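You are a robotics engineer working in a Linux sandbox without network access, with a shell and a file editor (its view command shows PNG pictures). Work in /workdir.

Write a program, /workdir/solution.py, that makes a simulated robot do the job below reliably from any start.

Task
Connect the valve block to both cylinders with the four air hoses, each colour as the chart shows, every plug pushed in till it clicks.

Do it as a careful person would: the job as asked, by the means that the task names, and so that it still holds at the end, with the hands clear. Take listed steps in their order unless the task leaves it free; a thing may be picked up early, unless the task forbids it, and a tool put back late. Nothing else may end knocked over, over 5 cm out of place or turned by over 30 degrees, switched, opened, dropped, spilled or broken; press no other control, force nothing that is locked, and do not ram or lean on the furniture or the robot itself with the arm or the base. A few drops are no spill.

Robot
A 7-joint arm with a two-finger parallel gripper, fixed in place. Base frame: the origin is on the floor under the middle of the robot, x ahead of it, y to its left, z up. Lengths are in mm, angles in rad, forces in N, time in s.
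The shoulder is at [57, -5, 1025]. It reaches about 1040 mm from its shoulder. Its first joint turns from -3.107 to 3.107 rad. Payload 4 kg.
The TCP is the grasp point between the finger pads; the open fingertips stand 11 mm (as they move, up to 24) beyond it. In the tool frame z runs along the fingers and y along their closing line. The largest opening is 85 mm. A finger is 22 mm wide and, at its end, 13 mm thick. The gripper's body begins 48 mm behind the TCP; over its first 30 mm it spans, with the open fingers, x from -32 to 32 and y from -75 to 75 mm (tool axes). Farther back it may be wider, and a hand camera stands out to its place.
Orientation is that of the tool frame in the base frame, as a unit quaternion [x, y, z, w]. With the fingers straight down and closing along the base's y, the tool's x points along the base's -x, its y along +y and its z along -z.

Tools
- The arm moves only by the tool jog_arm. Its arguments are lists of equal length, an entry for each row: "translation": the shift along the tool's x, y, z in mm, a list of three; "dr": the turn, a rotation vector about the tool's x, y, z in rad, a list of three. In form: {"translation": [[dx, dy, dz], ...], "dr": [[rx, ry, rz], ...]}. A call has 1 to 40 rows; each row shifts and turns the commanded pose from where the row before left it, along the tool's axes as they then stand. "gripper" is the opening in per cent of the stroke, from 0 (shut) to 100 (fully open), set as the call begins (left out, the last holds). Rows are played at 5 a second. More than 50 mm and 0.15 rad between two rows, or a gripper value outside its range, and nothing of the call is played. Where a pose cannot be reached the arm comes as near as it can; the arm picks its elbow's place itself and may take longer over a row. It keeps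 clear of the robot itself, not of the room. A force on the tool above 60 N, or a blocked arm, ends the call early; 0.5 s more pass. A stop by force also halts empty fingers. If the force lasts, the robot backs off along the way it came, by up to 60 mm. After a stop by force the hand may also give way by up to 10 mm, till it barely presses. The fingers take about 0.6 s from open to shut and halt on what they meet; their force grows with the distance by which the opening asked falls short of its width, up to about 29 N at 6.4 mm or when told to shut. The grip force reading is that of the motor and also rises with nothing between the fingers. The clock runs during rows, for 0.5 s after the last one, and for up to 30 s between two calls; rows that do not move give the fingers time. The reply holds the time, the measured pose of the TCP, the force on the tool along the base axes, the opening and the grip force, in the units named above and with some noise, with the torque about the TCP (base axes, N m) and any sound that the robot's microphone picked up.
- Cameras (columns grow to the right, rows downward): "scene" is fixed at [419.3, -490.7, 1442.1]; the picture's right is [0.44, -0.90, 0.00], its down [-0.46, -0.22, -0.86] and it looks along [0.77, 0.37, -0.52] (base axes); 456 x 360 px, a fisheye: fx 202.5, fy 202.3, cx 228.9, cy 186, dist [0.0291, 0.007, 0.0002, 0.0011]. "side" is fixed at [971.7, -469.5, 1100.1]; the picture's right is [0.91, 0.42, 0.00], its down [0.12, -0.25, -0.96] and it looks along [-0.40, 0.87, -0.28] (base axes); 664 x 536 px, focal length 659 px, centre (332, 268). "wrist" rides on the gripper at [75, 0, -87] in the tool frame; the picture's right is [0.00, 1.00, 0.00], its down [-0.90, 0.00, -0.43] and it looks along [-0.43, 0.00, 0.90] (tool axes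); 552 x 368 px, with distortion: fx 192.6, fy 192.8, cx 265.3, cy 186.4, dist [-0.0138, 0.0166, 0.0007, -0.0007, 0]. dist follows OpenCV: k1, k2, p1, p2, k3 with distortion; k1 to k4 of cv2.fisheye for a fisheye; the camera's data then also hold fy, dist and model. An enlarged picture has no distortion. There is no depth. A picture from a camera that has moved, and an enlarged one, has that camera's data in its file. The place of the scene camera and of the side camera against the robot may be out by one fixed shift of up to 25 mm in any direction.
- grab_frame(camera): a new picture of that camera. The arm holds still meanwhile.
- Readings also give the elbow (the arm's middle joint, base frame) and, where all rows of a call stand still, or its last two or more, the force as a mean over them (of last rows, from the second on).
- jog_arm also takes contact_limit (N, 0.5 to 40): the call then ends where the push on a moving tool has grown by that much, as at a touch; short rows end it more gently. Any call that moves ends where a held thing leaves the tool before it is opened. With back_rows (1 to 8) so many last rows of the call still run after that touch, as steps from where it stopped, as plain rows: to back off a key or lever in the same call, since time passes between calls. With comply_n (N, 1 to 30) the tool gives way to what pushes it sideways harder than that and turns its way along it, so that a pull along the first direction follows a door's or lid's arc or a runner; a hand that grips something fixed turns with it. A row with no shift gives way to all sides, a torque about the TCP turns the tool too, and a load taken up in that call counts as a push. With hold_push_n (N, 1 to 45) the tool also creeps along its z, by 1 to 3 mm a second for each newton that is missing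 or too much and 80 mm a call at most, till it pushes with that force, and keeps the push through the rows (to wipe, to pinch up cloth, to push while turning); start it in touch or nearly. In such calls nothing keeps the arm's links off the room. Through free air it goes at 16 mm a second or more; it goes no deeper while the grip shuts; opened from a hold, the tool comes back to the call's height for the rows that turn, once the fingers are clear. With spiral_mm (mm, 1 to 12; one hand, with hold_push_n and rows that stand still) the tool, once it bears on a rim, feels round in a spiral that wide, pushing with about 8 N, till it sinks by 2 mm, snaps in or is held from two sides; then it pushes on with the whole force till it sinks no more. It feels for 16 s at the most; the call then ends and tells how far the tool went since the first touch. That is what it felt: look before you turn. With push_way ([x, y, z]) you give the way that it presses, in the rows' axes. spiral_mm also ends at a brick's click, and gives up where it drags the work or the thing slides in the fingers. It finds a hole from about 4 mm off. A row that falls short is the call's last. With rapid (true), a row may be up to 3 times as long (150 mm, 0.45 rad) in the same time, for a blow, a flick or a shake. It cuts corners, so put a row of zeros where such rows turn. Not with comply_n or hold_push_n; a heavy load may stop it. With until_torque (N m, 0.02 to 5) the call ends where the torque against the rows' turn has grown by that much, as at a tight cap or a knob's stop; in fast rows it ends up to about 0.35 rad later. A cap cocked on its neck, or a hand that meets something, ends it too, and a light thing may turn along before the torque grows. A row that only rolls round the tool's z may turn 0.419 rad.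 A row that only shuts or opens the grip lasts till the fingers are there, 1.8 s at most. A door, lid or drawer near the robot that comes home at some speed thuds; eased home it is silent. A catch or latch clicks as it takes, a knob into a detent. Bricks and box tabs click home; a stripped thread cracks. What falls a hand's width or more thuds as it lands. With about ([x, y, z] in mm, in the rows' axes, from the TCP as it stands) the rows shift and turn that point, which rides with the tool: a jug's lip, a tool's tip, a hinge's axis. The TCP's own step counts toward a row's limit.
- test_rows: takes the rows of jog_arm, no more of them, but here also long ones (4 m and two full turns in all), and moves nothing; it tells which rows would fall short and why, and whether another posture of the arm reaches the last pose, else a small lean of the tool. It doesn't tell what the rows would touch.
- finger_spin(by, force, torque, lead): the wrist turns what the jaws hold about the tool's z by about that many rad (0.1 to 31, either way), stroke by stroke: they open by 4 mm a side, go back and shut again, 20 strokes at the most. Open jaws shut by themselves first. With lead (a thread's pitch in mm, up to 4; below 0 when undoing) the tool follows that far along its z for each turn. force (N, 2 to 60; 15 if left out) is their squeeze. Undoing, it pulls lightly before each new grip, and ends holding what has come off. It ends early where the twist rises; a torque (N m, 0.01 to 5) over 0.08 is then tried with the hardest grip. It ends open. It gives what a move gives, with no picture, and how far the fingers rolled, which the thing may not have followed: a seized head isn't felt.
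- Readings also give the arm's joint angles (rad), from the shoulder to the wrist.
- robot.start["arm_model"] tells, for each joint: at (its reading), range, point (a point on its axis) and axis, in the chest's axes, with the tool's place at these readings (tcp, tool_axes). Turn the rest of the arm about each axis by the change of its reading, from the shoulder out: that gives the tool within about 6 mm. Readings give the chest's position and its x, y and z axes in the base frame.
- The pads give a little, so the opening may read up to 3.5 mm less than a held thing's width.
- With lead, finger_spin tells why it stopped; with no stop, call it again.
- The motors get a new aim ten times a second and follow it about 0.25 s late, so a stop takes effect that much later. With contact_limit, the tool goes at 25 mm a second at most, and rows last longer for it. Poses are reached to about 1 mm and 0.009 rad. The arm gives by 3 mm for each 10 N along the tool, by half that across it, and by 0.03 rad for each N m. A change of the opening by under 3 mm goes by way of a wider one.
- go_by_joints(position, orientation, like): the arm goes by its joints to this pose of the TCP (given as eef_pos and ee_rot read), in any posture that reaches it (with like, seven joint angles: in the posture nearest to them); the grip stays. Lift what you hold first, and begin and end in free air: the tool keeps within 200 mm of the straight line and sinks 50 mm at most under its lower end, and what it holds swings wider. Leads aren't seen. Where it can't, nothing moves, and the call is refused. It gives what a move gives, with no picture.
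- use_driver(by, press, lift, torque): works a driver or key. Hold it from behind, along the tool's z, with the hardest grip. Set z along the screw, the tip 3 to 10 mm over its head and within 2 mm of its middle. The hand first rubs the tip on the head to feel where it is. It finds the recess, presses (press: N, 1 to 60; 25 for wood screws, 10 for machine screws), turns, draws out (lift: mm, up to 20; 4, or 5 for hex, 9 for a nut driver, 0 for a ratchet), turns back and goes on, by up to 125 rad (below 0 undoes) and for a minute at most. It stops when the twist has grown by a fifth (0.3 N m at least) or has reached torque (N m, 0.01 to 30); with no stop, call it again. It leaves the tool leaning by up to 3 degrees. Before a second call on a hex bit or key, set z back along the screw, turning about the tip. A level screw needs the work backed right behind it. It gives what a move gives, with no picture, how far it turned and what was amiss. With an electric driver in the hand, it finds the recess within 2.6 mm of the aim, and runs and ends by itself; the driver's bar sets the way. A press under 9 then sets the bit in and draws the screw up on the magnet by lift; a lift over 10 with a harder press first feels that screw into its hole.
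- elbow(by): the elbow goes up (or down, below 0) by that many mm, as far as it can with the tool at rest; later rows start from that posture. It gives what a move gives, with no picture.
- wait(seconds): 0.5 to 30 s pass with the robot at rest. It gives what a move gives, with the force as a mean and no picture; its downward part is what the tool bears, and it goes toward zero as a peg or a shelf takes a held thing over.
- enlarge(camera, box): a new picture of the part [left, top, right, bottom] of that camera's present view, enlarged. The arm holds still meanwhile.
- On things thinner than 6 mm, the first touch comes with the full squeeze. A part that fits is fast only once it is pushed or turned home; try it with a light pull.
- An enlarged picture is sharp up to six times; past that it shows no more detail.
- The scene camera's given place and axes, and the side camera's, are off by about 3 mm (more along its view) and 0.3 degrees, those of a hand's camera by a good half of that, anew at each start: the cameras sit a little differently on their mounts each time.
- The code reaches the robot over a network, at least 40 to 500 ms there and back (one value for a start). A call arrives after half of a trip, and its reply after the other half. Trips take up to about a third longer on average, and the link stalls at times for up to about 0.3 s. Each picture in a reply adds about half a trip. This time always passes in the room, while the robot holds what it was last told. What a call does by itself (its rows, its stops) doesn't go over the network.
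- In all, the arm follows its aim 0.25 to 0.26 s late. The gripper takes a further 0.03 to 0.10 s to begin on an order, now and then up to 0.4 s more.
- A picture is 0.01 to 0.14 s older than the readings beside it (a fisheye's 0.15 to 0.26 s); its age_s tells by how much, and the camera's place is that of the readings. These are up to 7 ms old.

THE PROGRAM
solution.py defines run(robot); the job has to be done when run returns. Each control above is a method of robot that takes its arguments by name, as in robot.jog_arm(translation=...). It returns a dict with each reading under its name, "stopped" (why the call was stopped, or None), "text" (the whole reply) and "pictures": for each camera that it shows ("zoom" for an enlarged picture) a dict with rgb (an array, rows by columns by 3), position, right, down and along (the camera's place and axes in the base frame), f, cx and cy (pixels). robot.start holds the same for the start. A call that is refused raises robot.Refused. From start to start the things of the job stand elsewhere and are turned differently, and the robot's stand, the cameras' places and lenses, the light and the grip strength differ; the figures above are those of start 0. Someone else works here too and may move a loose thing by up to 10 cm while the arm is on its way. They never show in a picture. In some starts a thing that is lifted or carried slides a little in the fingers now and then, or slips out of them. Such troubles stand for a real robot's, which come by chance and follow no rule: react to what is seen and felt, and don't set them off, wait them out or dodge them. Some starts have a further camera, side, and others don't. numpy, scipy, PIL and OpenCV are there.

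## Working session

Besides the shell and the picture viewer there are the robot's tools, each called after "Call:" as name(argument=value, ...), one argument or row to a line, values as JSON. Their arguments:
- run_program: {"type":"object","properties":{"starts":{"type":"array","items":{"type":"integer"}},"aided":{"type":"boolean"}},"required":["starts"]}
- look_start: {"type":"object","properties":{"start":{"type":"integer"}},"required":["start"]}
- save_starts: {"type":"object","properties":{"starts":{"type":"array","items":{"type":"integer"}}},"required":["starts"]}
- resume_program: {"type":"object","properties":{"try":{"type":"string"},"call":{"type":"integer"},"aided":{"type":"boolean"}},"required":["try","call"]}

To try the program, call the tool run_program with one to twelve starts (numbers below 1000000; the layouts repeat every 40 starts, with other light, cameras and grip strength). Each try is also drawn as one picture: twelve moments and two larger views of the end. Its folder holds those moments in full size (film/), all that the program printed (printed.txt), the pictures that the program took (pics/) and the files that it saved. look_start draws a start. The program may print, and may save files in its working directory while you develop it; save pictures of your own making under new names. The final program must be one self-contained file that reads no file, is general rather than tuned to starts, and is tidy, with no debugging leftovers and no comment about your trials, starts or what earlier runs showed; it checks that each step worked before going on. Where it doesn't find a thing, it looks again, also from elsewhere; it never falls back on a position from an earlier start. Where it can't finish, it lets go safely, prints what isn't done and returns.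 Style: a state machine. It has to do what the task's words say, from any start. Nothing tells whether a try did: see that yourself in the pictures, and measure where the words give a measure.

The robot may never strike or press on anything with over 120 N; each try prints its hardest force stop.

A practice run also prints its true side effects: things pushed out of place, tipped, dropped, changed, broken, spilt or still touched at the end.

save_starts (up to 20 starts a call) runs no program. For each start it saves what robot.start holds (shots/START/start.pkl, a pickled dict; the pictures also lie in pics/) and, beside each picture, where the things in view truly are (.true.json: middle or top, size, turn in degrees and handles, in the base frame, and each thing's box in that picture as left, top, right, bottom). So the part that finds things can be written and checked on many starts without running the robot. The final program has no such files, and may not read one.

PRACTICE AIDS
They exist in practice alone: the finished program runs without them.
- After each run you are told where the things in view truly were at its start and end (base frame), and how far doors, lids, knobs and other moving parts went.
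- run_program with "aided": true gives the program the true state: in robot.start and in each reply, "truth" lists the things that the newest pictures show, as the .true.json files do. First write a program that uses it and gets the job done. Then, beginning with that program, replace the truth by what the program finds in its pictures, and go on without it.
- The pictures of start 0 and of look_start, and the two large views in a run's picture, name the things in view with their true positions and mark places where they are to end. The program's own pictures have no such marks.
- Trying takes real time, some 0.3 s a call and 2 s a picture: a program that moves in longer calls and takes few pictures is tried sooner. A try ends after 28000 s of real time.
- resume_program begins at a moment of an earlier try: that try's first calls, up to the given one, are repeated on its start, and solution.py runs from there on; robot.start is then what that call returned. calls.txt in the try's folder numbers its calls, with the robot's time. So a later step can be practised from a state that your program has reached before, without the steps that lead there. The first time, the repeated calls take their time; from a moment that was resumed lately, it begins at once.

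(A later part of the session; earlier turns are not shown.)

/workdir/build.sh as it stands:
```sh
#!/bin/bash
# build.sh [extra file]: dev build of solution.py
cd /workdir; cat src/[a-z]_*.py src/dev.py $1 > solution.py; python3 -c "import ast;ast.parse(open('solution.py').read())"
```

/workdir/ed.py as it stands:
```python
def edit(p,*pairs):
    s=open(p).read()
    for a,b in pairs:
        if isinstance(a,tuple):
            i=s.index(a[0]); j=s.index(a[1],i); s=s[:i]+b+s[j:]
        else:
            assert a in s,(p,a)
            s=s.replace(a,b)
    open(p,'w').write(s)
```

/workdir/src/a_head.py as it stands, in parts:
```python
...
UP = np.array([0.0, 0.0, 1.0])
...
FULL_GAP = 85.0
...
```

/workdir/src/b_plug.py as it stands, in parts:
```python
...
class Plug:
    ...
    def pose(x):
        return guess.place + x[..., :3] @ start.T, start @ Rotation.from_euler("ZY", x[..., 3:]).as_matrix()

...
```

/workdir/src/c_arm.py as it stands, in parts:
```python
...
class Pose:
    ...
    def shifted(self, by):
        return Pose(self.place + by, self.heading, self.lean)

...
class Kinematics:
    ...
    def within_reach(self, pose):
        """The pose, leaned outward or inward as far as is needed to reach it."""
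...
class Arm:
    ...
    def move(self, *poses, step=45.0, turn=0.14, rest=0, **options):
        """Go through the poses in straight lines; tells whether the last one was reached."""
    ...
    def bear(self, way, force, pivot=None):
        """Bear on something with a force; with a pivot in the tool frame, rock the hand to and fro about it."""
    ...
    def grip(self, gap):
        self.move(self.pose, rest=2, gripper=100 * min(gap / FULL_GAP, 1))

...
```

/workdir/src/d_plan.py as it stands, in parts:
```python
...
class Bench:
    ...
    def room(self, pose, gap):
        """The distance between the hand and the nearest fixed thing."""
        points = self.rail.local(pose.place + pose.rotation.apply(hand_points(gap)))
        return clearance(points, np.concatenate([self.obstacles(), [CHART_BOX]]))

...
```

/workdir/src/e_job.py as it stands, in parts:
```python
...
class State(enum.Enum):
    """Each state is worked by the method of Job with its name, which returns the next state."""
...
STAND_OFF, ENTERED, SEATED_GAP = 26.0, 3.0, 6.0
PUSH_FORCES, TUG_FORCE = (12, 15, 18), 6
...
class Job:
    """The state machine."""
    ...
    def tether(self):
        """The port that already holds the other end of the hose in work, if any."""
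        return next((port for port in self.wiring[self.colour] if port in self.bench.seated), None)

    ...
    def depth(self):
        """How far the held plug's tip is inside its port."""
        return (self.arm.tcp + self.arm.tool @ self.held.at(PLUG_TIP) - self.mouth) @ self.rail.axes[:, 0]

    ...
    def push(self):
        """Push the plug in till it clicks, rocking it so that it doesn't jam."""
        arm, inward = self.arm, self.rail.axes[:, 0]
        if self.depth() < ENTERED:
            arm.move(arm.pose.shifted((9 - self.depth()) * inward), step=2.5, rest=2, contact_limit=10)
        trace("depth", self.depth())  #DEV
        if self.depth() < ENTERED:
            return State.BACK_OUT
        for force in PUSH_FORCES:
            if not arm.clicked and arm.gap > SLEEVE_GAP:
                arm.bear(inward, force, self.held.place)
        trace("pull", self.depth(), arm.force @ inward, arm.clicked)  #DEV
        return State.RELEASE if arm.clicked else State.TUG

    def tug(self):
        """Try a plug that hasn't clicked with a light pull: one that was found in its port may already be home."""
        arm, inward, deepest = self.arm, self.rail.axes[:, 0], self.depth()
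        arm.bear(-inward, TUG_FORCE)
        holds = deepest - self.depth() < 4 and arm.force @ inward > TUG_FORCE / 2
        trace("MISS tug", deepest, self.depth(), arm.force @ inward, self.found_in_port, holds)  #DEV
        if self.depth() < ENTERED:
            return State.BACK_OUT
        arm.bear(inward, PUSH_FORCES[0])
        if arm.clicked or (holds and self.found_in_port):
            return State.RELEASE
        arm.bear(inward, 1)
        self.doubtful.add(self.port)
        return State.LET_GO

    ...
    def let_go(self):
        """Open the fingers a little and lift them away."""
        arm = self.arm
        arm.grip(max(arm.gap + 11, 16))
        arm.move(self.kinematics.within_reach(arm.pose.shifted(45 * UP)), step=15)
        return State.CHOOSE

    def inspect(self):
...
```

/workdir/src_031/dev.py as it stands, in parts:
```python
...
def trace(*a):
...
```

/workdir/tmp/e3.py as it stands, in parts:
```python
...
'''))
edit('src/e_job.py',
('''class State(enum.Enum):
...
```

```bash
cd /workdir && cat runs/02[89]_*/log.txt runs/03[12]_*/log.txt | grep "^seat" | python3 -c "
import sys,re,numpy as np
v=[float(re.search(r'\[(\S+)',l).group(1))+18 for l in sys.stdin if '[' in l]; print(len(v),np.percentile(v,[0,1,5,50,95,99,100]).round(1))"
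cat > tmp/e4.py <<'EOF'
from ed import edit
edit('src/e_job.py',
('''        arm.bear(-inward, TUG_FORCE)
        holds = deepest - self.depth() < 4 and arm.force @ inward > TUG_FORCE / 2
''','''        for _ in range(2):
            arm.bear(-inward, TUG_FORCE)
        holds = deepest - self.depth() < 5 and arm.force @ inward > 0.75 * TUG_FORCE
'''),
('''        if self.depth() < ENTERED:
            return State.BACK_OUT
        arm.bear(inward, PUSH_FORCES[0])
        if arm.clicked or (holds and self.found_in_port):
''','''        if self.depth() < ENTERED or (self.found_in_port and not holds):
            return State.BACK_OUT
        arm.bear(inward, PUSH_FORCES[0])
        if arm.clicked or self.found_in_port:
'''),
('''        """Open the fingers a little and lift them away."""''','''        """Open the fingers a little, lift them away, and open them wide so that nothing hangs on."""'''),
('''        arm.move(self.kinematics.within_reach(arm.pose.shifted(45 * UP)), step=15)
''','''        arm.move(self.kinematics.within_reach(arm.pose.shifted(45 * UP)), step=15)
        arm.grip(next((gap for gap in (FULL_GAP, 60, 40) if self.bench.room(arm.pose, gap) > 5), arm.gap))
'''))
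EOF
PYTHONPATH=. python3 tmp/e4.py
cat > tmp/deaf.py <<'EOF'

_push,_aim=Job.push,Job.aim
_N=Counter()
def _p(self):
    arm,inward=self.arm,self.rail.axes[:,0]; _N[self.port]+=1
    if self.port in(0,3):           # click not heard
        s=_push(self)
        if s is State.RELEASE: trace('MISS deaf'); return State.TUG
        return s
    if (self.port==5 and _N[5]==1) or (self.port==7 and _N[7]==2):      # not pushed home
        if self.depth()<ENTERED: arm.move(arm.pose.shifted((9-self.depth())*inward),step=2.5,rest=2,contact_limit=10)
        trace('MISS shallow',self.depth()); return State.TUG
    if self.port==7 and _N[7]==1:
        arm.move(arm.pose.shifted((10-self.depth())*inward),step=2.5,rest=2,contact_limit=10); arm.bear(inward,1)
        trace('MISS left',self.depth()); self.doubtful.add(7); return State.LET_GO
    return _push(self)
def _a(self):
    s=_aim(self)
    if self.tether() is not None and self.colour in('yellow','red','blue') and not _N[self.colour]:
        _N[self.colour]=1; self.arm.move(self.arm.pose.shifted(-22*self.rail.axes[:,0])); return State.PUT_DOWN
    return s
Job.push,Job.aim=_p,_a
EOF
./build.sh tmp/deaf.py
```

```text
327 [-2.8 -2.7 -1.8 -0.8  0.2  0.7  1.2]
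```

Call:
run_program(
  starts=[14,24,9],
)

```text
start 14: the program ran to its end; ended at 1012 s after 476 calls; force stops 0; side effects: none; picture: runs/033_start14/film.png
truly, at the start (base frame, mm): red air hose middle [491.0, -387.0, 743.0]; red plug middle [366.0, -343.0, 747.0], turned -72.0 degrees; red plug middle [381.0, -390.0, 747.0], turned -72.0 degrees; blue air hose middle [503.0, 408.0, 739.0]; blue plug middle [383.0, 358.0, 748.0], turned -55.0 degrees; blue plug middle [412.0, 317.0, 747.0], turned -55.0 degrees; yellow air hose middle [525.0, 158.0, 743.0]; yellow plug middle [409.0, 151.0, 747.0], turned -95.0 degrees; yellow plug middle [405.0, 101.0, 747.0], turned -95.0 degrees; green air hose middle [616.0, -597.0, 743.0]; green plug middle [486.0, -584.0, 747.0], turned -85.0 degrees; green plug middle [490.0, -633.0, 747.0], turned -85.0 degrees; hose chart middle [752.0, -49.0, 873.0], turned -92.0 degrees
truly, at the end (base frame, mm): red air hose middle [374.0, 30.0, 760.0]; red plug middle [490.0, -51.0, 780.0], turned 90.0 degrees; red plug middle [490.0, 42.0, 780.0], turned 90.0 degrees; blue air hose middle [377.0, -216.0, 763.0]; blue plug middle [490.0, -338.0, 780.0], turned 90.0 degrees; blue plug middle [490.0, -97.0, 780.0], turned 90.0 degrees; yellow air hose middle [383.0, -34.0, 759.0]; yellow plug middle [490.0, -143.0, 780.0], turned 89.0 degrees; yellow plug middle [490.0, 98.0, 780.0], turned 90.0 degrees; green air hose middle [372.0, -231.0, 759.0]; green plug middle [490.0, -189.0, 780.0], turned 91.0 degrees; green plug middle [490.0, -282.0, 780.0], turned 90.0 degrees; hose chart middle [752.0, -49.0, 873.0], turned -92.0 degrees
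All four hoses are connected as the chart shows.
[6, 3, 2, 10]

start 24: the program ran to its end; ended at 1011 s after 466 calls; force stops 0; side effects: none; picture: runs/033_start24/film.png
truly, at the start (base frame, mm): red air hose middle [778.0, 50.0, 743.0]; red plug middle [648.0, 43.0, 747.0], turned -76.0 degrees; red plug middle [660.0, -5.0, 747.0], turned -76.0 degrees; blue air hose middle [141.0, 711.0, 741.0]; blue plug middle [98.0, 588.0, 747.0], turned -8.0 degrees; blue plug middle [148.0, 581.0, 747.0], turned -8.0 degrees; yellow air hose middle [320.0, 579.0, 743.0]; yellow plug middle [218.0, 499.0, 747.0], turned -41.0 degrees; yellow plug middle [255.0, 467.0, 747.0], turned -41.0 degrees; green air hose middle [934.0, 19.0, 743.0]; green plug middle [803.0, 16.0, 747.0], turned -78.0 degrees; green plug middle [814.0, -33.0, 747.0], turned -78.0 degrees
truly, at the end (base frame, mm): red air hose middle [371.0, 367.0, 762.0]; red plug middle [423.0, 482.0, 780.0], turned 135.0 degrees; red plug middle [488.0, 417.0, 780.0], turned 135.0 degrees; blue air hose middle [525.0, 221.0, 763.0]; blue plug middle [691.0, 214.0, 780.0], turned 135.0 degrees; blue plug middle [521.0, 384.0, 780.0], turned 135.0 degrees; yellow air hose middle [390.0, 358.0, 758.0]; yellow plug middle [553.0, 352.0, 780.0], turned 135.0 degrees; yellow plug middle [383.0, 522.0, 780.0], turned 135.0 degrees; green air hose middle [529.0, 201.0, 757.0]; green plug middle [652.0, 253.0, 780.0], turned 135.0 degrees; green plug middle [586.0, 319.0, 780.0], turned 135.0 degrees; hose chart middle [740.0, 564.0, 873.0], turned -37.0 degrees
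All four hoses are connected as the chart shows.
[6, 4, 3, 9]

start 9: the program ran to its end; ended at 1053 s after 525 calls; force stops 0; side effects: none; picture: runs/033_start9/film.png
truly, at the start (base frame, mm): red air hose middle [415.0, -318.0, 743.0]; red plug middle [296.0, -288.0, 747.0], turned -53.0 degrees; red plug middle [326.0, -327.0, 747.0], turned -53.0 degrees; blue air hose middle [574.0, 414.0, 743.0]; blue plug middle [444.0, 412.0, 747.0], turned -78.0 degrees; blue plug middle [454.0, 363.0, 747.0], turned -78.0 degrees; yellow air hose middle [471.0, 211.0, 743.0]; yellow plug middle [393.0, 160.0, 747.0], turned -90.0 degrees; yellow plug middle [393.0, 111.0, 747.0], turned -90.0 degrees; green air hose middle [407.0, -483.0, 743.0]; green plug middle [278.0, -465.0, 747.0], turned -87.0 degrees; green plug middle [280.0, -515.0, 747.0], turned -87.0 degrees; hose chart middle [711.0, -52.0, 873.0], turned -76.0 degrees
truly, at the end (base frame, mm): red air hose middle [330.0, 24.0, 807.0]; red plug middle [440.0, 92.0, 780.0], turned -90.0 degrees; red plug middle [440.0, -1.0, 780.0], turned 90.0 degrees; blue air hose middle [327.0, -166.0, 763.0]; blue plug middle [440.0, -288.0, 780.0], turned 90.0 degrees; blue plug middle [440.0, -47.0, 780.0], turned 90.0 degrees; yellow air hose middle [338.0, 9.0, 760.0]; yellow plug middle [440.0, -93.0, 780.0], turned 89.0 degrees; yellow plug middle [440.0, 148.0, 780.0], turned 90.0 degrees; green air hose middle [315.0, -184.0, 758.0]; green plug middle [440.0, -232.0, 780.0], turned 90.0 degrees; green plug middle [440.0, -139.0, 780.0], turned 90.0 degrees; hose chart middle [711.0, -52.0, 873.0], turned -76.0 degrees
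All four hoses are connected as the chart shows.
[7, 5, 2, 9]
```

```bash
cd /workdir && for s in 14 24 9; do echo "# $s"; grep "^MISS\|snap\|thud\|== PUT_DOWN\|== BACK_OUT\|== REGRASP" runs/033_start$s/log.txt | sed 's/ *\([0-9]*\) move.*heard: /\1:/; s/^MISS //; s/== //' | cut -c1-50 | tr '\n' '|'; echo; done; for s in 14 24 9; do grep -A30 "== PUT_DOWN" runs/033_start$s/log.txt | grep "== PUT_DOWN\|^fit\|contact_limit': 3" | awk '/PUT_DOWN/{n=0} n++<3' | sed 's/{.*//; s/^fit [a-z]*([^)]*)//' | tr '\n' ' ' | sed 's/==/\n/g'; done
```

```text
# 14
93:snap|PUT_DOWN yellow 0|201:snap|deaf|tug 14.28 12.88 5.83 False True|REGRASP yellow 0|tug 12.74 11.20 6.21 True True|341:snap|PUT_DOWN red 1|453:snap|shallow 6.20|tug 6.20 -33.95 0.16 False False|BACK_OUT green 5|-33.95 [0.2 -0.1 -0.3]|548:snap|609:snap|684:snap|deaf|tug 14.55 12.82 5.98 False True|REGRASP blue 3|tug 13.21 11.87 5.92 True True|PUT_DOWN blue 7|left 7.22|REGRASP blue 7|shallow 6.70|tug 6.70 -29.70 -0.08 True False|BACK_OUT blue 7|-29.70 [-0.1 0.2 0.0]|984:snap|
# 24
103:snap|deaf|tug 14.76 12.70 6.29 False True|REGRASP yellow 0|tug 13.58 12.05 5.79 True True|PUT_DOWN yellow 4|266:snap|335:snap|PUT_DOWN red 2|470:snap|shallow 7.79|tug 7.79 -30.00 -0.05 False False|BACK_OUT green 5|-30.00 [-0.0 -0.1 -0.5]|598:snap|660:snap|737:snap|deaf|tug 13.65 11.69 6.31 False True|REGRASP blue 3|tug 13.48 11.22 5.85 True True|PUT_DOWN blue 7|left 7.35|REGRASP blue 7|shallow 3.70|tug 3.70 -35.87 0.10 True False|BACK_OUT blue 7|-35.87 [0.1 0.1 -0.2]|984:snap|
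# 9
146:snap|PUT_DOWN yellow 0|252:snap|deaf|tug 14.73 13.70 5.79 False True|REGRASP yellow 0|tug 14.29 13.51 6.18 True True|386:snap|PUT_DOWN red 1|569:snap|shallow 6.78|tug 6.78 -30.36 0.16 False False|BACK_OUT green 5|-30.36 [0.2 -0.1 -0.1]|656:snap|720:snap|791:snap|deaf|tug 14.23 11.57 5.89 False True|REGRASP blue 3|tug 13.82 12.73 6.02 True True|PUT_DOWN blue 7|left 6.30|REGRASP blue 7|shallow 6.70|tug 6.70 -24.00 -0.05 True False|BACK_OUT blue 7|-24.00 [-0.1 -0.0 -0.1]|1027:snap|

 PUT_DOWN yellow 0   148 move P([-57.9 216.6 25.0] -360 l0.08)   yellow([-59.0 213.1 6.9] h33 s-0 m0.11) 
 PUT_DOWN red 1   398 move P([-58.9 141.5 25.0] -360 l0.04)   red([-41.2 144.0 7.5] h25 s-8 m0.12) 
 PUT_DOWN blue 7   815 move P([-56.9 -298.1 25.0] -360 l0.13)   blue([-40.7 -250.6 6.2] h-52 s1 m0.14) 
 PUT_DOWN yellow 4   219 move P([-60.3 -23.3 25.9] -0 l0.07)   yellow([-50.5 5.7 6.7] h-41 s1 m0.11) 
 PUT_DOWN red 2   420 move P([-60.5 68.3 25.6] 0 l0.10)   red([-52.6 70.9 6.5] h-43 s-0 m0.11) 
 PUT_DOWN blue 7   864 move P([-59.1 -237.8 25.0] 0 l0.12)   blue([-60.9 -228.4 8.9] h-47 s-8 m0.13) 
 PUT_DOWN yellow 0   200 move P([-57.1 216.1 25.0] -360 l0.00)   yellow([-88.1 125.8 7.9] h12 s-1 m0.10) 
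 PUT_DOWN red 1   515 move P([-99.3 220.8 25.0] 0 l0.09)   red([-98.6 223.9 7.4] h12 s16 m0.12) 
 PUT_DOWN blue 7   914 move P([-57.9 -237.8 25.0] -360 l0.10)   blue([-56.2 -235.2 8.1] h-40 s-1 m0.11) 
```

```bash
cd /workdir && cp -r src src_033 && python3 final.py && python3 -c "import solution; print(solution.run)" && grep -n '#' solution.py | grep -v '# ---' | cut -c1-150 && grep -n "print(\|\.look(\|\.zoom(" solution.py | cut -c1-150; md5sum solution.py
```

```text
used once: []
no docstring: ['__init__', 'project', '__init__', 'misses', '__init__', '__init__', '__init__', '__init__', 'run', 'cost']
['_RAIL', '_RAIL', '_RAIL', '_RAIL', '_RAIL'] 1483 lines
<function run at 0x7f9a3e10c720>
28:# The arm and its hand.
32:# How far the wrist can roll: by its last joint alone, and low over the table, where the elbow helps.
35:# The rail: ports from left to right, as they also stand on the chart.
41:# Its solid parts as boxes (lowest corner, highest corner): blocks, what stands on them, base plates, ports.
246:# A plug's axis points to its nipple and starts at the grasp point in the coloured sleeve.
247:# Each part is given as (place along the axis, radius) pairs.
710:# A plug is taken with its tip this much down in the fingers, since the hose's weight turns it up.
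714:# The strip of table in front of the rail on which plugs are put down, and the table's edge.
716:# A hose's far plug is let down near LAY_U; it is then dragged to that part of its distance from the port.
952:# Fingers that are shut further than this no longer hold a sleeve.
954:# A held plug sags, so it is aimed above the bore; after each miss by the next of these.
968:        # For each colour: what has been tried with it, and where along the rail its free plug should be.
971:        # The plug in work: as it lay (plug), how it is taken (hold), and as it sits in the tool frame (held).
974:        # Ports whose plug hasn't clicked, and ports whose plug has clicked and has been seen home.
983:                print(f"Refused during {state.name}: {why}")
1011:            yield arm.look()
1039:        picture = self.arm.zoom(self.rail.world([u - 15, w, 0]), 1.5)
1047:                picture = self.arm.zoom(places.mean(0), 3.0)
1110:        picture = arm.zoom(arm.tcp + arm.tool @ [-24, 0, HOLD_DEPTH], 3.6)
1136:                self.table = table_colour(arm.look().rgb)
1137:            picture = arm.zoom(self.rail.world([0, 0.85 * w, PORT_H]), 2.2)
1153:            picture = arm.look()
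1156:                self.wiring = read_wiring(arm.zoom(toward, times), self.rail)
1235:            picture = arm.zoom(plug.at(-5), 2.8)
1435:            picture = arm.zoom(rail.world([-15, w, PORT_H]), 3.0)
1474:            print(f"Not done: no hose is connected, since {why}.")
1478:        print("Not done: " + ", ".join(missing) if missing else "All four hoses are connected as the chart shows.")
2901c28785713b7429666831a88f6427  solution.py
```

Call:
run_program(
  starts=[72,73,74,77,79,89,110,42,44,47,59,62],
)

```text
start 72: the program ran to its end; ended at 561 s after 274 calls; force stops 0; side effects: none; picture: runs/034_start72/film.png
truly, at the start (base frame, mm): red air hose middle [688.0, 133.0, 743.0]; red plug middle [563.0, 97.0, 747.0], turned -63.0 degrees; red plug middle [586.0, 52.0, 747.0], turned -63.0 degrees; blue air hose middle [180.0, 763.0, 743.0]; blue plug middle [98.0, 662.0, 747.0], turned -28.0 degrees; blue plug middle [142.0, 638.0, 747.0], turned -28.0 degrees; yellow air hose middle [193.0, 516.0, 743.0]; yellow plug middle [73.0, 476.0, 747.0], turned -68.0 degrees; yellow plug middle [92.0, 430.0, 747.0], turned -68.0 degrees; green air hose middle [654.0, 35.0, 743.0]; green plug middle [535.0, -18.0, 747.0], turned -55.0 degrees; green plug middle [564.0, -59.0, 747.0], turned -55.0 degrees; hose chart middle [674.0, 459.0, 873.0], turned -49.0 degrees
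truly, at the end (base frame, mm): red air hose middle [263.0, 323.0, 760.0]; red plug middle [382.0, 381.0, 780.0], turned 135.0 degrees; red plug middle [317.0, 447.0, 780.0], turned 135.0 degrees; blue air hose middle [418.0, 186.0, 763.0]; blue plug middle [585.0, 178.0, 780.0], turned 135.0 degrees; blue plug middle [415.0, 349.0, 780.0], turned 135.0 degrees; yellow air hose middle [287.0, 320.0, 759.0]; yellow plug middle [447.0, 316.0, 780.0], turned 134.0 degrees; yellow plug middle [277.0, 486.0, 780.0], turned 135.0 degrees; green air hose middle [423.0, 164.0, 758.0]; green plug middle [546.0, 218.0, 780.0], turned 135.0 degrees; green plug middle [480.0, 284.0, 780.0], turned 135.0 degrees; hose chart middle [674.0, 459.0, 873.0], turned -49.0 degrees
All four hoses are connected as the chart shows.

start 73: the program ran to its end; ended at 675 s after 313 calls; force stops 0; side effects: none; picture: runs/034_start73/film.png
truly, at the start (base frame, mm): red air hose middle [453.0, 359.0, 815.0]; red plug middle [417.0, 289.0, 747.0], turned -29.0 degrees; red plug middle [461.0, 266.0, 747.0], turned -29.0 degrees; blue air hose middle [3.0, 724.0, 743.0]; blue plug middle [-93.0, 635.0, 747.0], turned -36.0 degrees; blue plug middle [-52.0, 606.0, 747.0], turned -36.0 degrees; yellow air hose middle [76.0, 620.0, 743.0]; yellow plug middle [32.0, 497.0, 747.0], turned -9.0 degrees; yellow plug middle [82.0, 490.0, 747.0], turned -9.0 degrees; green air hose middle [614.0, 200.0, 743.0]; green plug middle [521.0, 109.0, 747.0], turned -35.0 degrees; green plug middle [562.0, 80.0, 747.0], turned -35.0 degrees
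truly, at the end (base frame, mm): red air hose middle [206.0, 416.0, 798.0]; red plug middle [276.0, 487.0, 780.0], turned 134.0 degrees; red plug middle [210.0, 553.0, 780.0], turned 135.0 degrees; blue air hose middle [313.0, 291.0, 765.0]; blue plug middle [479.0, 284.0, 780.0], turned 135.0 degrees; blue plug middle [309.0, 454.0, 780.0], turned 135.0 degrees; yellow air hose middle [177.0, 429.0, 760.0]; yellow plug middle [341.0, 422.0, 780.0], turned 134.0 degrees; yellow plug middle [171.0, 592.0, 780.0], turned 135.0 degrees; green air hose middle [317.0, 269.0, 759.0]; green plug middle [440.0, 324.0, 780.0], turned 135.0 degrees; green plug middle [374.0, 390.0, 780.0], turned 135.0 degrees
All four hoses are connected as the chart shows.

start 74: the program ran to its end; ended at 689 s after 269 calls; force stops 0; side effects: none; picture: runs/034_start74/film.png
truly, at the start (base frame, mm): red air hose middle [566.0, -261.0, 743.0]; red plug middle [437.0, -234.0, 747.0], turned -89.0 degrees; red plug middle [438.0, -284.0, 747.0], turned -89.0 degrees; blue air hose middle [572.0, 379.0, 743.0]; blue plug middle [468.0, 458.0, 747.0], turned -116.0 degrees; blue plug middle [446.0, 413.0, 747.0], turned -116.0 degrees; yellow air hose middle [433.0, 299.0, 743.0]; yellow plug middle [316.0, 347.0, 747.0], turned -102.0 degrees; yellow plug middle [306.0, 298.0, 747.0], turned -102.0 degrees; green air hose middle [473.0, -318.0, 743.0]; green plug middle [347.0, -279.0, 747.0], turned -90.0 degrees; green plug middle [346.0, -329.0, 747.0], turned -90.0 degrees
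truly, at the end (base frame, mm): red air hose middle [364.0, 147.0, 760.0]; red plug middle [490.0, 99.0, 780.0], turned 90.0 degrees; red plug middle [490.0, 192.0, 780.0], turned 90.0 degrees; blue air hose middle [377.0, -65.0, 764.0]; blue plug middle [490.0, -188.0, 780.0], turned 90.0 degrees; blue plug middle [490.0, 53.0, 780.0], turned 90.0 degrees; yellow air hose middle [378.0, 127.0, 758.0]; yellow plug middle [490.0, 7.0, 780.0], turned 90.0 degrees; yellow plug middle [489.0, 248.0, 780.0], turned 91.0 degrees; green air hose middle [366.0, -73.0, 759.0]; green plug middle [490.0, -132.0, 780.0], turned 90.0 degrees; green plug middle [490.0, -39.0, 780.0], turned 90.0 degrees; hose chart middle [803.0, -25.0, 873.0], turned -91.0 degrees
All four hoses are connected as the chart shows.

start 77: the program ran to its end; ended at 539 s after 258 calls; force stops 0; side effects: none; picture: runs/034_start77/film.png
truly, at the start (base frame, mm): red air hose middle [677.0, 193.0, 743.0]; red plug middle [584.0, 101.0, 747.0], turned -34.0 degrees; red plug middle [626.0, 73.0, 747.0], turned -34.0 degrees; blue air hose middle [157.0, 673.0, 745.0]; blue plug middle [27.0, 673.0, 747.0], turned -79.0 degrees; blue plug middle [36.0, 628.0, 747.0], turned -80.0 degrees; yellow air hose middle [229.0, 665.0, 745.0]; yellow plug middle [137.0, 582.0, 747.0], turned -38.0 degrees; yellow plug middle [146.0, 563.0, 747.0], turned -47.0 degrees; green air hose middle [771.0, 144.0, 743.0]; green plug middle [670.0, 62.0, 747.0], turned -40.0 degrees; green plug middle [708.0, 30.0, 747.0], turned -40.0 degrees
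truly, at the end (base frame, mm): red air hose middle [228.0, 358.0, 761.0]; red plug middle [347.0, 417.0, 780.0], turned 135.0 degrees; red plug middle [281.0, 482.0, 780.0], turned 135.0 degrees; blue air hose middle [385.0, 220.0, 760.0]; blue plug middle [550.0, 214.0, 780.0], turned 135.0 degrees; blue plug middle [380.0, 384.0, 780.0], turned 136.0 degrees; yellow air hose middle [264.0, 372.0, 765.0]; yellow plug middle [412.0, 352.0, 780.0], turned -46.0 degrees; yellow plug middle [242.0, 522.0, 780.0], turned -44.0 degrees; green air hose middle [386.0, 200.0, 760.0]; green plug middle [510.0, 253.0, 780.0], turned 135.0 degrees; green plug middle [445.0, 319.0, 780.0], turned 135.0 degrees; hose chart middle [691.0, 524.0, 873.0], turned -41.0 degrees
All four hoses are connected as the chart shows.

start 79: the program ran to its end; ended at 563 s after 275 calls; force stops 0; side effects: none; picture: runs/034_start79/film.png
truly, at the start (base frame, mm): red air hose middle [466.0, -343.0, 743.0]; red plug middle [355.0, -270.0, 747.0], turned -85.0 degrees; red plug middle [359.0, -320.0, 747.0], turned -85.0 degrees; blue air hose middle [515.0, 350.0, 743.0]; blue plug middle [387.0, 371.0, 747.0], turned -88.0 degrees; blue plug middle [388.0, 321.0, 747.0], turned -88.0 degrees; yellow air hose middle [585.0, 295.0, 743.0]; yellow plug middle [456.0, 286.0, 747.0], turned -75.0 degrees; yellow plug middle [468.0, 238.0, 747.0], turned -75.0 degrees; green air hose middle [462.0, -627.0, 743.0]; green plug middle [379.0, -527.0, 747.0], turned -130.0 degrees; green plug middle [347.0, -565.0, 747.0], turned -130.0 degrees; hose chart middle [760.0, 25.0, 873.0], turned -95.0 degrees
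truly, at the end (base frame, mm): red air hose middle [324.0, 81.0, 761.0]; red plug middle [439.0, -1.0, 780.0], turned 90.0 degrees; red plug middle [440.0, 92.0, 780.0], turned 90.0 degrees; blue air hose middle [327.0, -166.0, 765.0]; blue plug middle [440.0, -288.0, 780.0], turned 90.0 degrees; blue plug middle [440.0, -47.0, 780.0], turned 90.0 degrees; yellow air hose middle [329.0, 28.0, 759.0]; yellow plug middle [440.0, -93.0, 780.0], turned 90.0 degrees; yellow plug middle [440.0, 148.0, 780.0], turned 91.0 degrees; green air hose middle [315.0, -183.0, 759.0]; green plug middle [440.0, -232.0, 780.0], turned 90.0 degrees; green plug middle [440.0, -139.0, 780.0], turned 90.0 degrees
All four hoses are connected as the chart shows.

start 89: the program ran to its end; ended at 634 s after 286 calls; force stops 0; side effects: none; picture: runs/034_start89/film.png
truly, at the start (base frame, mm): red air hose middle [415.0, -318.0, 743.0]; red plug middle [296.0, -288.0, 747.0], turned -53.0 degrees; red plug middle [326.0, -327.0, 747.0], turned -53.0 degrees; blue air hose middle [574.0, 414.0, 743.0]; blue plug middle [444.0, 412.0, 747.0], turned -78.0 degrees; blue plug middle [454.0, 363.0, 747.0], turned -78.0 degrees; yellow air hose middle [471.0, 211.0, 743.0]; yellow plug middle [393.0, 160.0, 747.0], turned -90.0 degrees; yellow plug middle [393.0, 111.0, 747.0], turned -90.0 degrees; green air hose middle [407.0, -483.0, 743.0]; green plug middle [278.0, -465.0, 747.0], turned -87.0 degrees; green plug middle [280.0, -515.0, 747.0], turned -87.0 degrees
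truly, at the end (base frame, mm): red air hose middle [333.0, 91.0, 762.0]; red plug middle [440.0, -1.0, 780.0], turned 90.0 degrees; red plug middle [440.0, 92.0, 780.0], turned 90.0 degrees; blue air hose middle [327.0, -165.0, 764.0]; blue plug middle [440.0, -288.0, 780.0], turned 90.0 degrees; blue plug middle [440.0, -47.0, 780.0], turned 90.0 degrees; yellow air hose middle [338.0, 9.0, 760.0]; yellow plug middle [440.0, -93.0, 780.0], turned 90.0 degrees; yellow plug middle [440.0, 148.0, 780.0], turned 90.0 degrees; green air hose middle [315.0, -184.0, 758.0]; green plug middle [440.0, -232.0, 780.0], turned 90.0 degrees; green plug middle [440.0, -139.0, 780.0], turned 90.0 degrees; hose chart middle [711.0, -52.0, 873.0], turned -76.0 degrees
All four hoses are connected as the chart shows.

start 110: the program ran to its end; ended at 628 s after 310 calls; force stops 0; side effects: none; picture: runs/034_start110/film.png
truly, at the start (base frame, mm): red air hose middle [615.0, 305.0, 743.0]; red plug middle [509.0, 320.0, 747.0], turned -25.0 degrees; red plug middle [555.0, 299.0, 747.0], turned -25.0 degrees; blue air hose middle [144.0, 725.0, 743.0]; blue plug middle [18.0, 693.0, 747.0], turned -66.0 degrees; blue plug middle [36.0, 656.0, 747.0], turned -67.0 degrees; yellow air hose middle [205.0, 625.0, 743.0]; yellow plug middle [127.0, 524.0, 747.0], turned -27.0 degrees; yellow plug middle [169.0, 497.0, 747.0], turned -25.0 degrees; green air hose middle [755.0, 195.0, 743.0]; green plug middle [640.0, 132.0, 747.0], turned -50.0 degrees; green plug middle [672.0, 94.0, 747.0], turned -50.0 degrees
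truly, at the end (base frame, mm): red air hose middle [328.0, 566.0, 782.0]; red plug middle [382.0, 523.0, 780.0], turned -45.0 degrees; red plug middle [316.0, 588.0, 780.0], turned 135.0 degrees; blue air hose middle [418.0, 327.0, 763.0]; blue plug middle [585.0, 320.0, 780.0], turned 135.0 degrees; blue plug middle [415.0, 490.0, 780.0], turned 135.0 degrees; yellow air hose middle [284.0, 463.0, 759.0]; yellow plug middle [447.0, 457.0, 780.0], turned 135.0 degrees; yellow plug middle [276.0, 627.0, 780.0], turned 136.0 degrees; green air hose middle [423.0, 305.0, 758.0]; green plug middle [546.0, 359.0, 780.0], turned 135.0 degrees; green plug middle [480.0, 425.0, 780.0], turned 135.0 degrees; hose chart middle [683.0, 587.0, 873.0], turned -55.0 degrees
All four hoses are connected as the chart shows.

start 42: the program ran to its end; ended at 613 s after 273 calls; force stops 0; side effects: none; picture: runs/034_start42/film.png
truly, at the start (base frame, mm): red air hose middle [681.0, 30.0, 743.0]; red plug middle [565.0, -27.0, 747.0], turned -56.0 degrees; red plug middle [593.0, -68.0, 747.0], turned -56.0 degrees; blue air hose middle [284.0, 656.0, 743.0]; blue plug middle [156.0, 630.0, 747.0], turned -68.0 degrees; blue plug middle [175.0, 584.0, 747.0], turned -68.0 degrees; yellow air hose middle [291.0, 530.0, 743.0]; yellow plug middle [180.0, 467.0, 747.0], turned -55.0 degrees; yellow plug middle [209.0, 426.0, 747.0], turned -55.0 degrees; green air hose middle [853.0, 65.0, 743.0]; green plug middle [730.0, 22.0, 747.0], turned -60.0 degrees; green plug middle [755.0, -21.0, 747.0], turned -60.0 degrees
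truly, at the end (base frame, mm): red air hose middle [304.0, 284.0, 760.0]; red plug middle [418.0, 346.0, 780.0], turned 135.0 degrees; red plug middle [352.0, 411.0, 780.0], turned 135.0 degrees; blue air hose middle [454.0, 150.0, 763.0]; blue plug middle [621.0, 143.0, 780.0], turned 135.0 degrees; blue plug middle [450.0, 313.0, 780.0], turned 135.0 degrees; yellow air hose middle [322.0, 285.0, 760.0]; yellow plug middle [483.0, 281.0, 780.0], turned 135.0 degrees; yellow plug middle [313.0, 451.0, 780.0], turned 135.0 degrees; green air hose middle [458.0, 128.0, 758.0]; green plug middle [580.0, 182.0, 780.0], turned 135.0 degrees; green plug middle [515.0, 248.0, 780.0], turned 135.0 degrees; hose chart middle [636.0, 521.0, 873.0], turned -39.0 degrees
All four hoses are connected as the chart shows.

start 44: the program ran to its end; ended at 617 s after 287 calls; force stops 0; side effects: none; picture: runs/034_start44/film.png
truly, at the start (base frame, mm): red air hose middle [644.0, 212.0, 743.0]; red plug middle [551.0, 116.0, 747.0], turned -19.0 degrees; red plug middle [598.0, 99.0, 747.0], turned -19.0 degrees; blue air hose middle [105.0, 636.0, 743.0]; blue plug middle [-21.0, 611.0, 747.0], turned -64.0 degrees; blue plug middle [-6.0, 564.0, 747.0], turned -71.0 degrees; yellow air hose middle [185.0, 657.0, 745.0]; yellow plug middle [71.0, 603.0, 747.0], turned -56.0 degrees; yellow plug middle [87.0, 571.0, 747.0], turned -56.0 degrees; green air hose middle [838.0, 81.0, 743.0]; green plug middle [714.0, 42.0, 747.0], turned -62.0 degrees; green plug middle [737.0, -2.0, 747.0], turned -62.0 degrees; hose chart middle [665.0, 453.0, 873.0], turned -43.0 degrees
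truly, at the end (base frame, mm): red air hose middle [215.0, 375.0, 761.0]; red plug middle [347.0, 417.0, 780.0], turned 135.0 degrees; red plug middle [281.0, 482.0, 780.0], turned 135.0 degrees; blue air hose middle [385.0, 220.0, 759.0]; blue plug middle [550.0, 214.0, 780.0], turned 135.0 degrees; blue plug middle [380.0, 384.0, 780.0], turned 136.0 degrees; yellow air hose middle [249.0, 357.0, 761.0]; yellow plug middle [412.0, 351.0, 780.0], turned 135.0 degrees; yellow plug middle [242.0, 522.0, 780.0], turned 136.0 degrees; green air hose middle [386.0, 201.0, 759.0]; green plug middle [510.0, 253.0, 780.0], turned 135.0 degrees; green plug middle [445.0, 319.0, 780.0], turned 135.0 degrees; hose chart middle [665.0, 453.0, 873.0], turned -43.0 degrees
All four hoses are connected as the chart shows.

start 47: the program ran to its end; ended at 559 s after 262 calls; force stops 0; side effects: none; picture: runs/034_start47/film.png
truly, at the start (base frame, mm): red air hose middle [780.0, 154.0, 743.0]; red plug middle [681.0, 69.0, 747.0], turned -39.0 degrees; red plug middle [720.0, 38.0, 747.0], turned -39.0 degrees; blue air hose middle [102.0, 607.0, 743.0]; blue plug middle [-8.0, 536.0, 747.0], turned -46.0 degrees; blue plug middle [27.0, 500.0, 747.0], turned -46.0 degrees; yellow air hose middle [244.0, 561.0, 743.0]; yellow plug middle [126.0, 521.0, 747.0], turned -70.0 degrees; yellow plug middle [143.0, 474.0, 747.0], turned -70.0 degrees; green air hose middle [698.0, 31.0, 745.0]; green plug middle [610.0, -69.0, 747.0], turned -25.0 degrees; green plug middle [655.0, -90.0, 747.0], turned -25.0 degrees
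truly, at the end (base frame, mm): red air hose middle [264.0, 323.0, 760.0]; red plug middle [382.0, 381.0, 780.0], turned 135.0 degrees; red plug middle [317.0, 447.0, 780.0], turned 135.0 degrees; blue air hose middle [418.0, 186.0, 764.0]; blue plug middle [585.0, 178.0, 780.0], turned 135.0 degrees; blue plug middle [415.0, 349.0, 780.0], turned 135.0 degrees; yellow air hose middle [287.0, 320.0, 759.0]; yellow plug middle [447.0, 316.0, 780.0], turned 134.0 degrees; yellow plug middle [277.0, 487.0, 780.0], turned 135.0 degrees; green air hose middle [417.0, 171.0, 757.0]; green plug middle [546.0, 218.0, 780.0], turned 135.0 degrees; green plug middle [480.0, 284.0, 780.0], turned 135.0 degrees; hose chart middle [633.0, 486.0, 873.0], turned -52.0 degrees
All four hoses are connected as the chart shows.

start 59: the program ran to its end; ended at 658 s after 293 calls; force stops 0; side effects: none; picture: runs/034_start59/film.png
truly, at the start (base frame, mm): red air hose middle [510.0, -414.0, 743.0]; red plug middle [401.0, -342.0, 747.0], turned -91.0 degrees; red plug middle [400.0, -392.0, 747.0], turned -91.0 degrees; blue air hose middle [529.0, 169.0, 744.0]; blue plug middle [404.0, 197.0, 747.0], turned -96.0 degrees; blue plug middle [399.0, 147.0, 747.0], turned -96.0 degrees; yellow air hose middle [431.0, 187.0, 743.0]; yellow plug middle [306.0, 204.0, 747.0], turned -94.0 degrees; yellow plug middle [303.0, 154.0, 747.0], turned -94.0 degrees; green air hose middle [388.0, -581.0, 743.0]; green plug middle [296.0, -489.0, 747.0], turned -124.0 degrees; green plug middle [268.0, -530.0, 747.0], turned -124.0 degrees
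truly, at the end (base frame, mm): red air hose middle [326.0, 32.0, 761.0]; red plug middle [439.0, -51.0, 780.0], turned 90.0 degrees; red plug middle [440.0, 42.0, 780.0], turned 90.0 degrees; blue air hose middle [326.0, -218.0, 764.0]; blue plug middle [439.0, -338.0, 779.0], turned 90.0 degrees; blue plug middle [440.0, -97.0, 780.0], turned 90.0 degrees; yellow air hose middle [329.0, -27.0, 759.0]; yellow plug middle [440.0, -143.0, 780.0], turned 90.0 degrees; yellow plug middle [440.0, 98.0, 780.0], turned 90.0 degrees; green air hose middle [315.0, -234.0, 758.0]; green plug middle [440.0, -282.0, 780.0], turned 90.0 degrees; green plug middle [440.0, -189.0, 780.0], turned 90.0 degrees; hose chart middle [642.0, -158.0, 873.0], turned -92.0 degrees
All four hoses are connected as the chart shows.

start 62: the program ran to its end; ended at 551 s after 263 calls; force stops 0; side effects: none; picture: runs/034_start62/film.png
truly, at the start (base frame, mm): red air hose middle [431.0, -195.0, 743.0]; red plug middle [342.0, -133.0, 747.0], turned -59.0 degrees; red plug middle [368.0, -175.0, 747.0], turned -59.0 degrees; blue air hose middle [548.0, 497.0, 743.0]; blue plug middle [419.0, 515.0, 747.0], turned -87.0 degrees; blue plug middle [422.0, 465.0, 747.0], turned -87.0 degrees; yellow air hose middle [423.0, 331.0, 743.0]; yellow plug middle [315.0, 392.0, 747.0], turned -119.0 degrees; yellow plug middle [291.0, 349.0, 747.0], turned -119.0 degrees; green air hose middle [395.0, -314.0, 743.0]; green plug middle [286.0, -243.0, 747.0], turned -112.0 degrees; green plug middle [267.0, -290.0, 747.0], turned -112.0 degrees; hose chart middle [690.0, 3.0, 873.0], turned -95.0 degrees
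truly, at the end (base frame, mm): red air hose middle [363.0, 214.0, 765.0]; red plug middle [440.0, 99.0, 780.0], turned 90.0 degrees; red plug middle [440.0, 192.0, 780.0], turned 90.0 degrees; blue air hose middle [327.0, -66.0, 764.0]; blue plug middle [440.0, -188.0, 780.0], turned 90.0 degrees; blue plug middle [440.0, 53.0, 780.0], turned 90.0 degrees; yellow air hose middle [330.0, 121.0, 757.0]; yellow plug middle [440.0, 7.0, 780.0], turned 89.0 degrees; yellow plug middle [440.0, 248.0, 780.0], turned 91.0 degrees; green air hose middle [315.0, -84.0, 759.0]; green plug middle [440.0, -132.0, 780.0], turned 90.0 degrees; green plug middle [440.0, -39.0, 780.0], turned 90.0 degrees; hose chart middle [690.0, 3.0, 873.0], turned -95.0 degrees
All four hoses are connected as the chart shows.
```

```bash
cd /workdir && ls runs/034_start77 runs/034_start77/pics | head -12; ls runs/034_start77/pics | tail -6; head -3 runs/034_start77/calls.txt; grep -c "snap" runs/034_*/calls.txt runs/034_*/printed.txt | head -3; python3 - <<'EOF'
import glob,cv2,numpy as np
rows=[]
for s in (77,110):
    Z=sorted(glob.glob('/workdir/runs/034_start%d/pics/*zoom*.png'%s))
    ims=[cv2.resize(cv2.imread(f),(450,300)) for f in [Z[3]]+Z[-3:]]
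    rows.append(np.hstack(ims))
cv2.imwrite('/workdir/tmp/end.png',np.vstack(rows))
EOF
```

```text
runs/034_start77:
calls.txt
film
film.png
pics
printed.txt
solution.py

runs/034_start77/pics:
000_scene.json
000_scene.png
000_side.json
292_zoom.json
292_zoom.png
295_zoom.json
295_zoom.png
298_zoom.json
298_zoom.png
1 1.6 s jog_arm
2 15.4 s go_by_joints
3 17.4 s jog_arm
runs/034_start110/calls.txt:0
runs/034_start42/calls.txt:0
runs/034_start44/calls.txt:0
```

View /workdir/tmp/end.png

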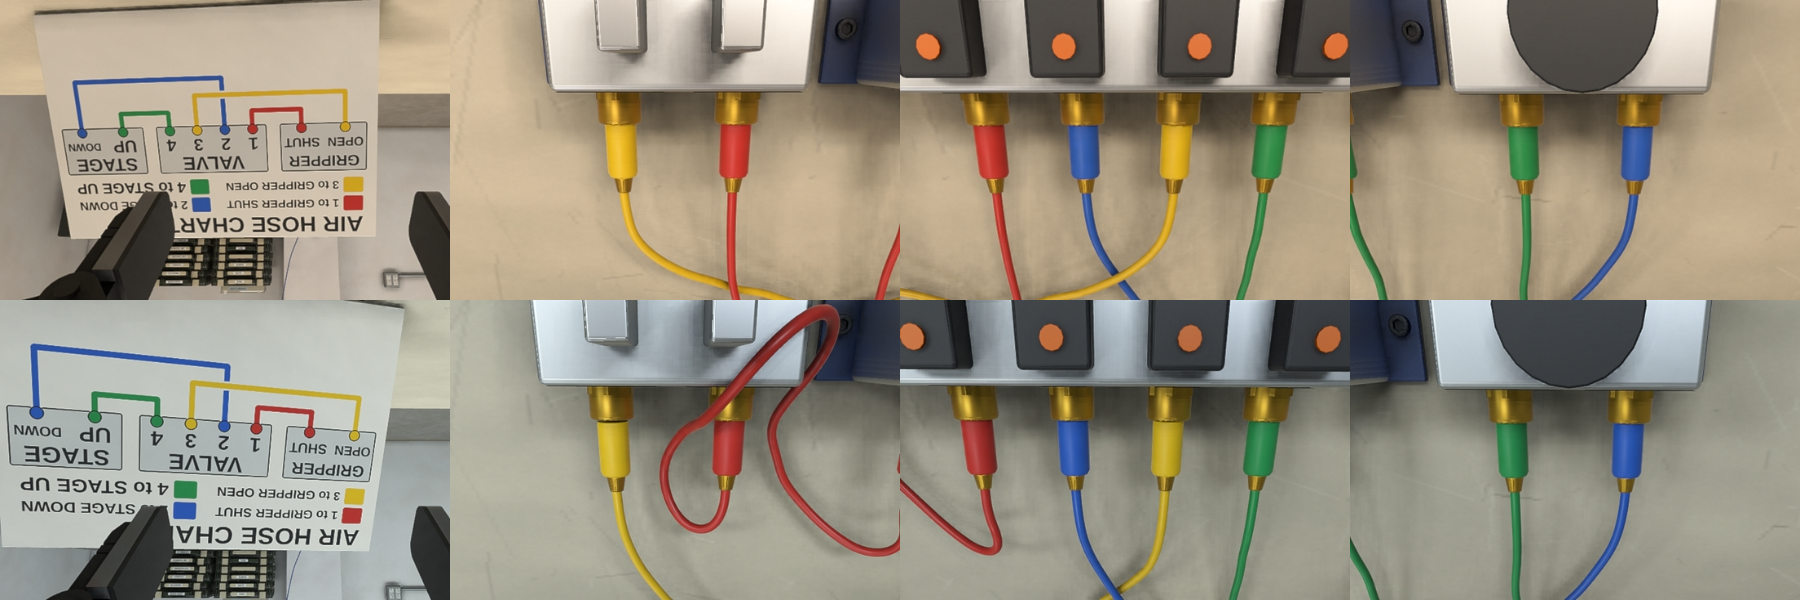

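```bash
cd /workdir && cat > endsheet.py <<'EOF'
import glob,cv2,numpy as np,sys
rows=[]
for r in sys.argv[1:]:
    Z=sorted(glob.glob('/workdir/runs/%s/pics/*zoom*.png'%r))
    im=np.hstack([cv2.resize(cv2.imread(f)[60:260],(300,109),interpolation=cv2.INTER_AREA) for f in Z[-3:]])
    cv2.putText(im,r.split('start')[1],(4,100),0,0.7,(255,0,255),2); rows.append(np.pad(im,((0,3),(0,8),(0,0))))
cv2.imwrite('/workdir/tmp/end.png',np.vstack([np.hstack(rows[i:i+2]) for i in range(0,len(rows),2)]))
EOF
python3 endsheet.py $(for s in 72 73 74 79 89 42 44 47 59 62; do echo 034_start$s; done); md5sum solution.py
```

```text
2901c28785713b7429666831a88f6427  solution.py
```

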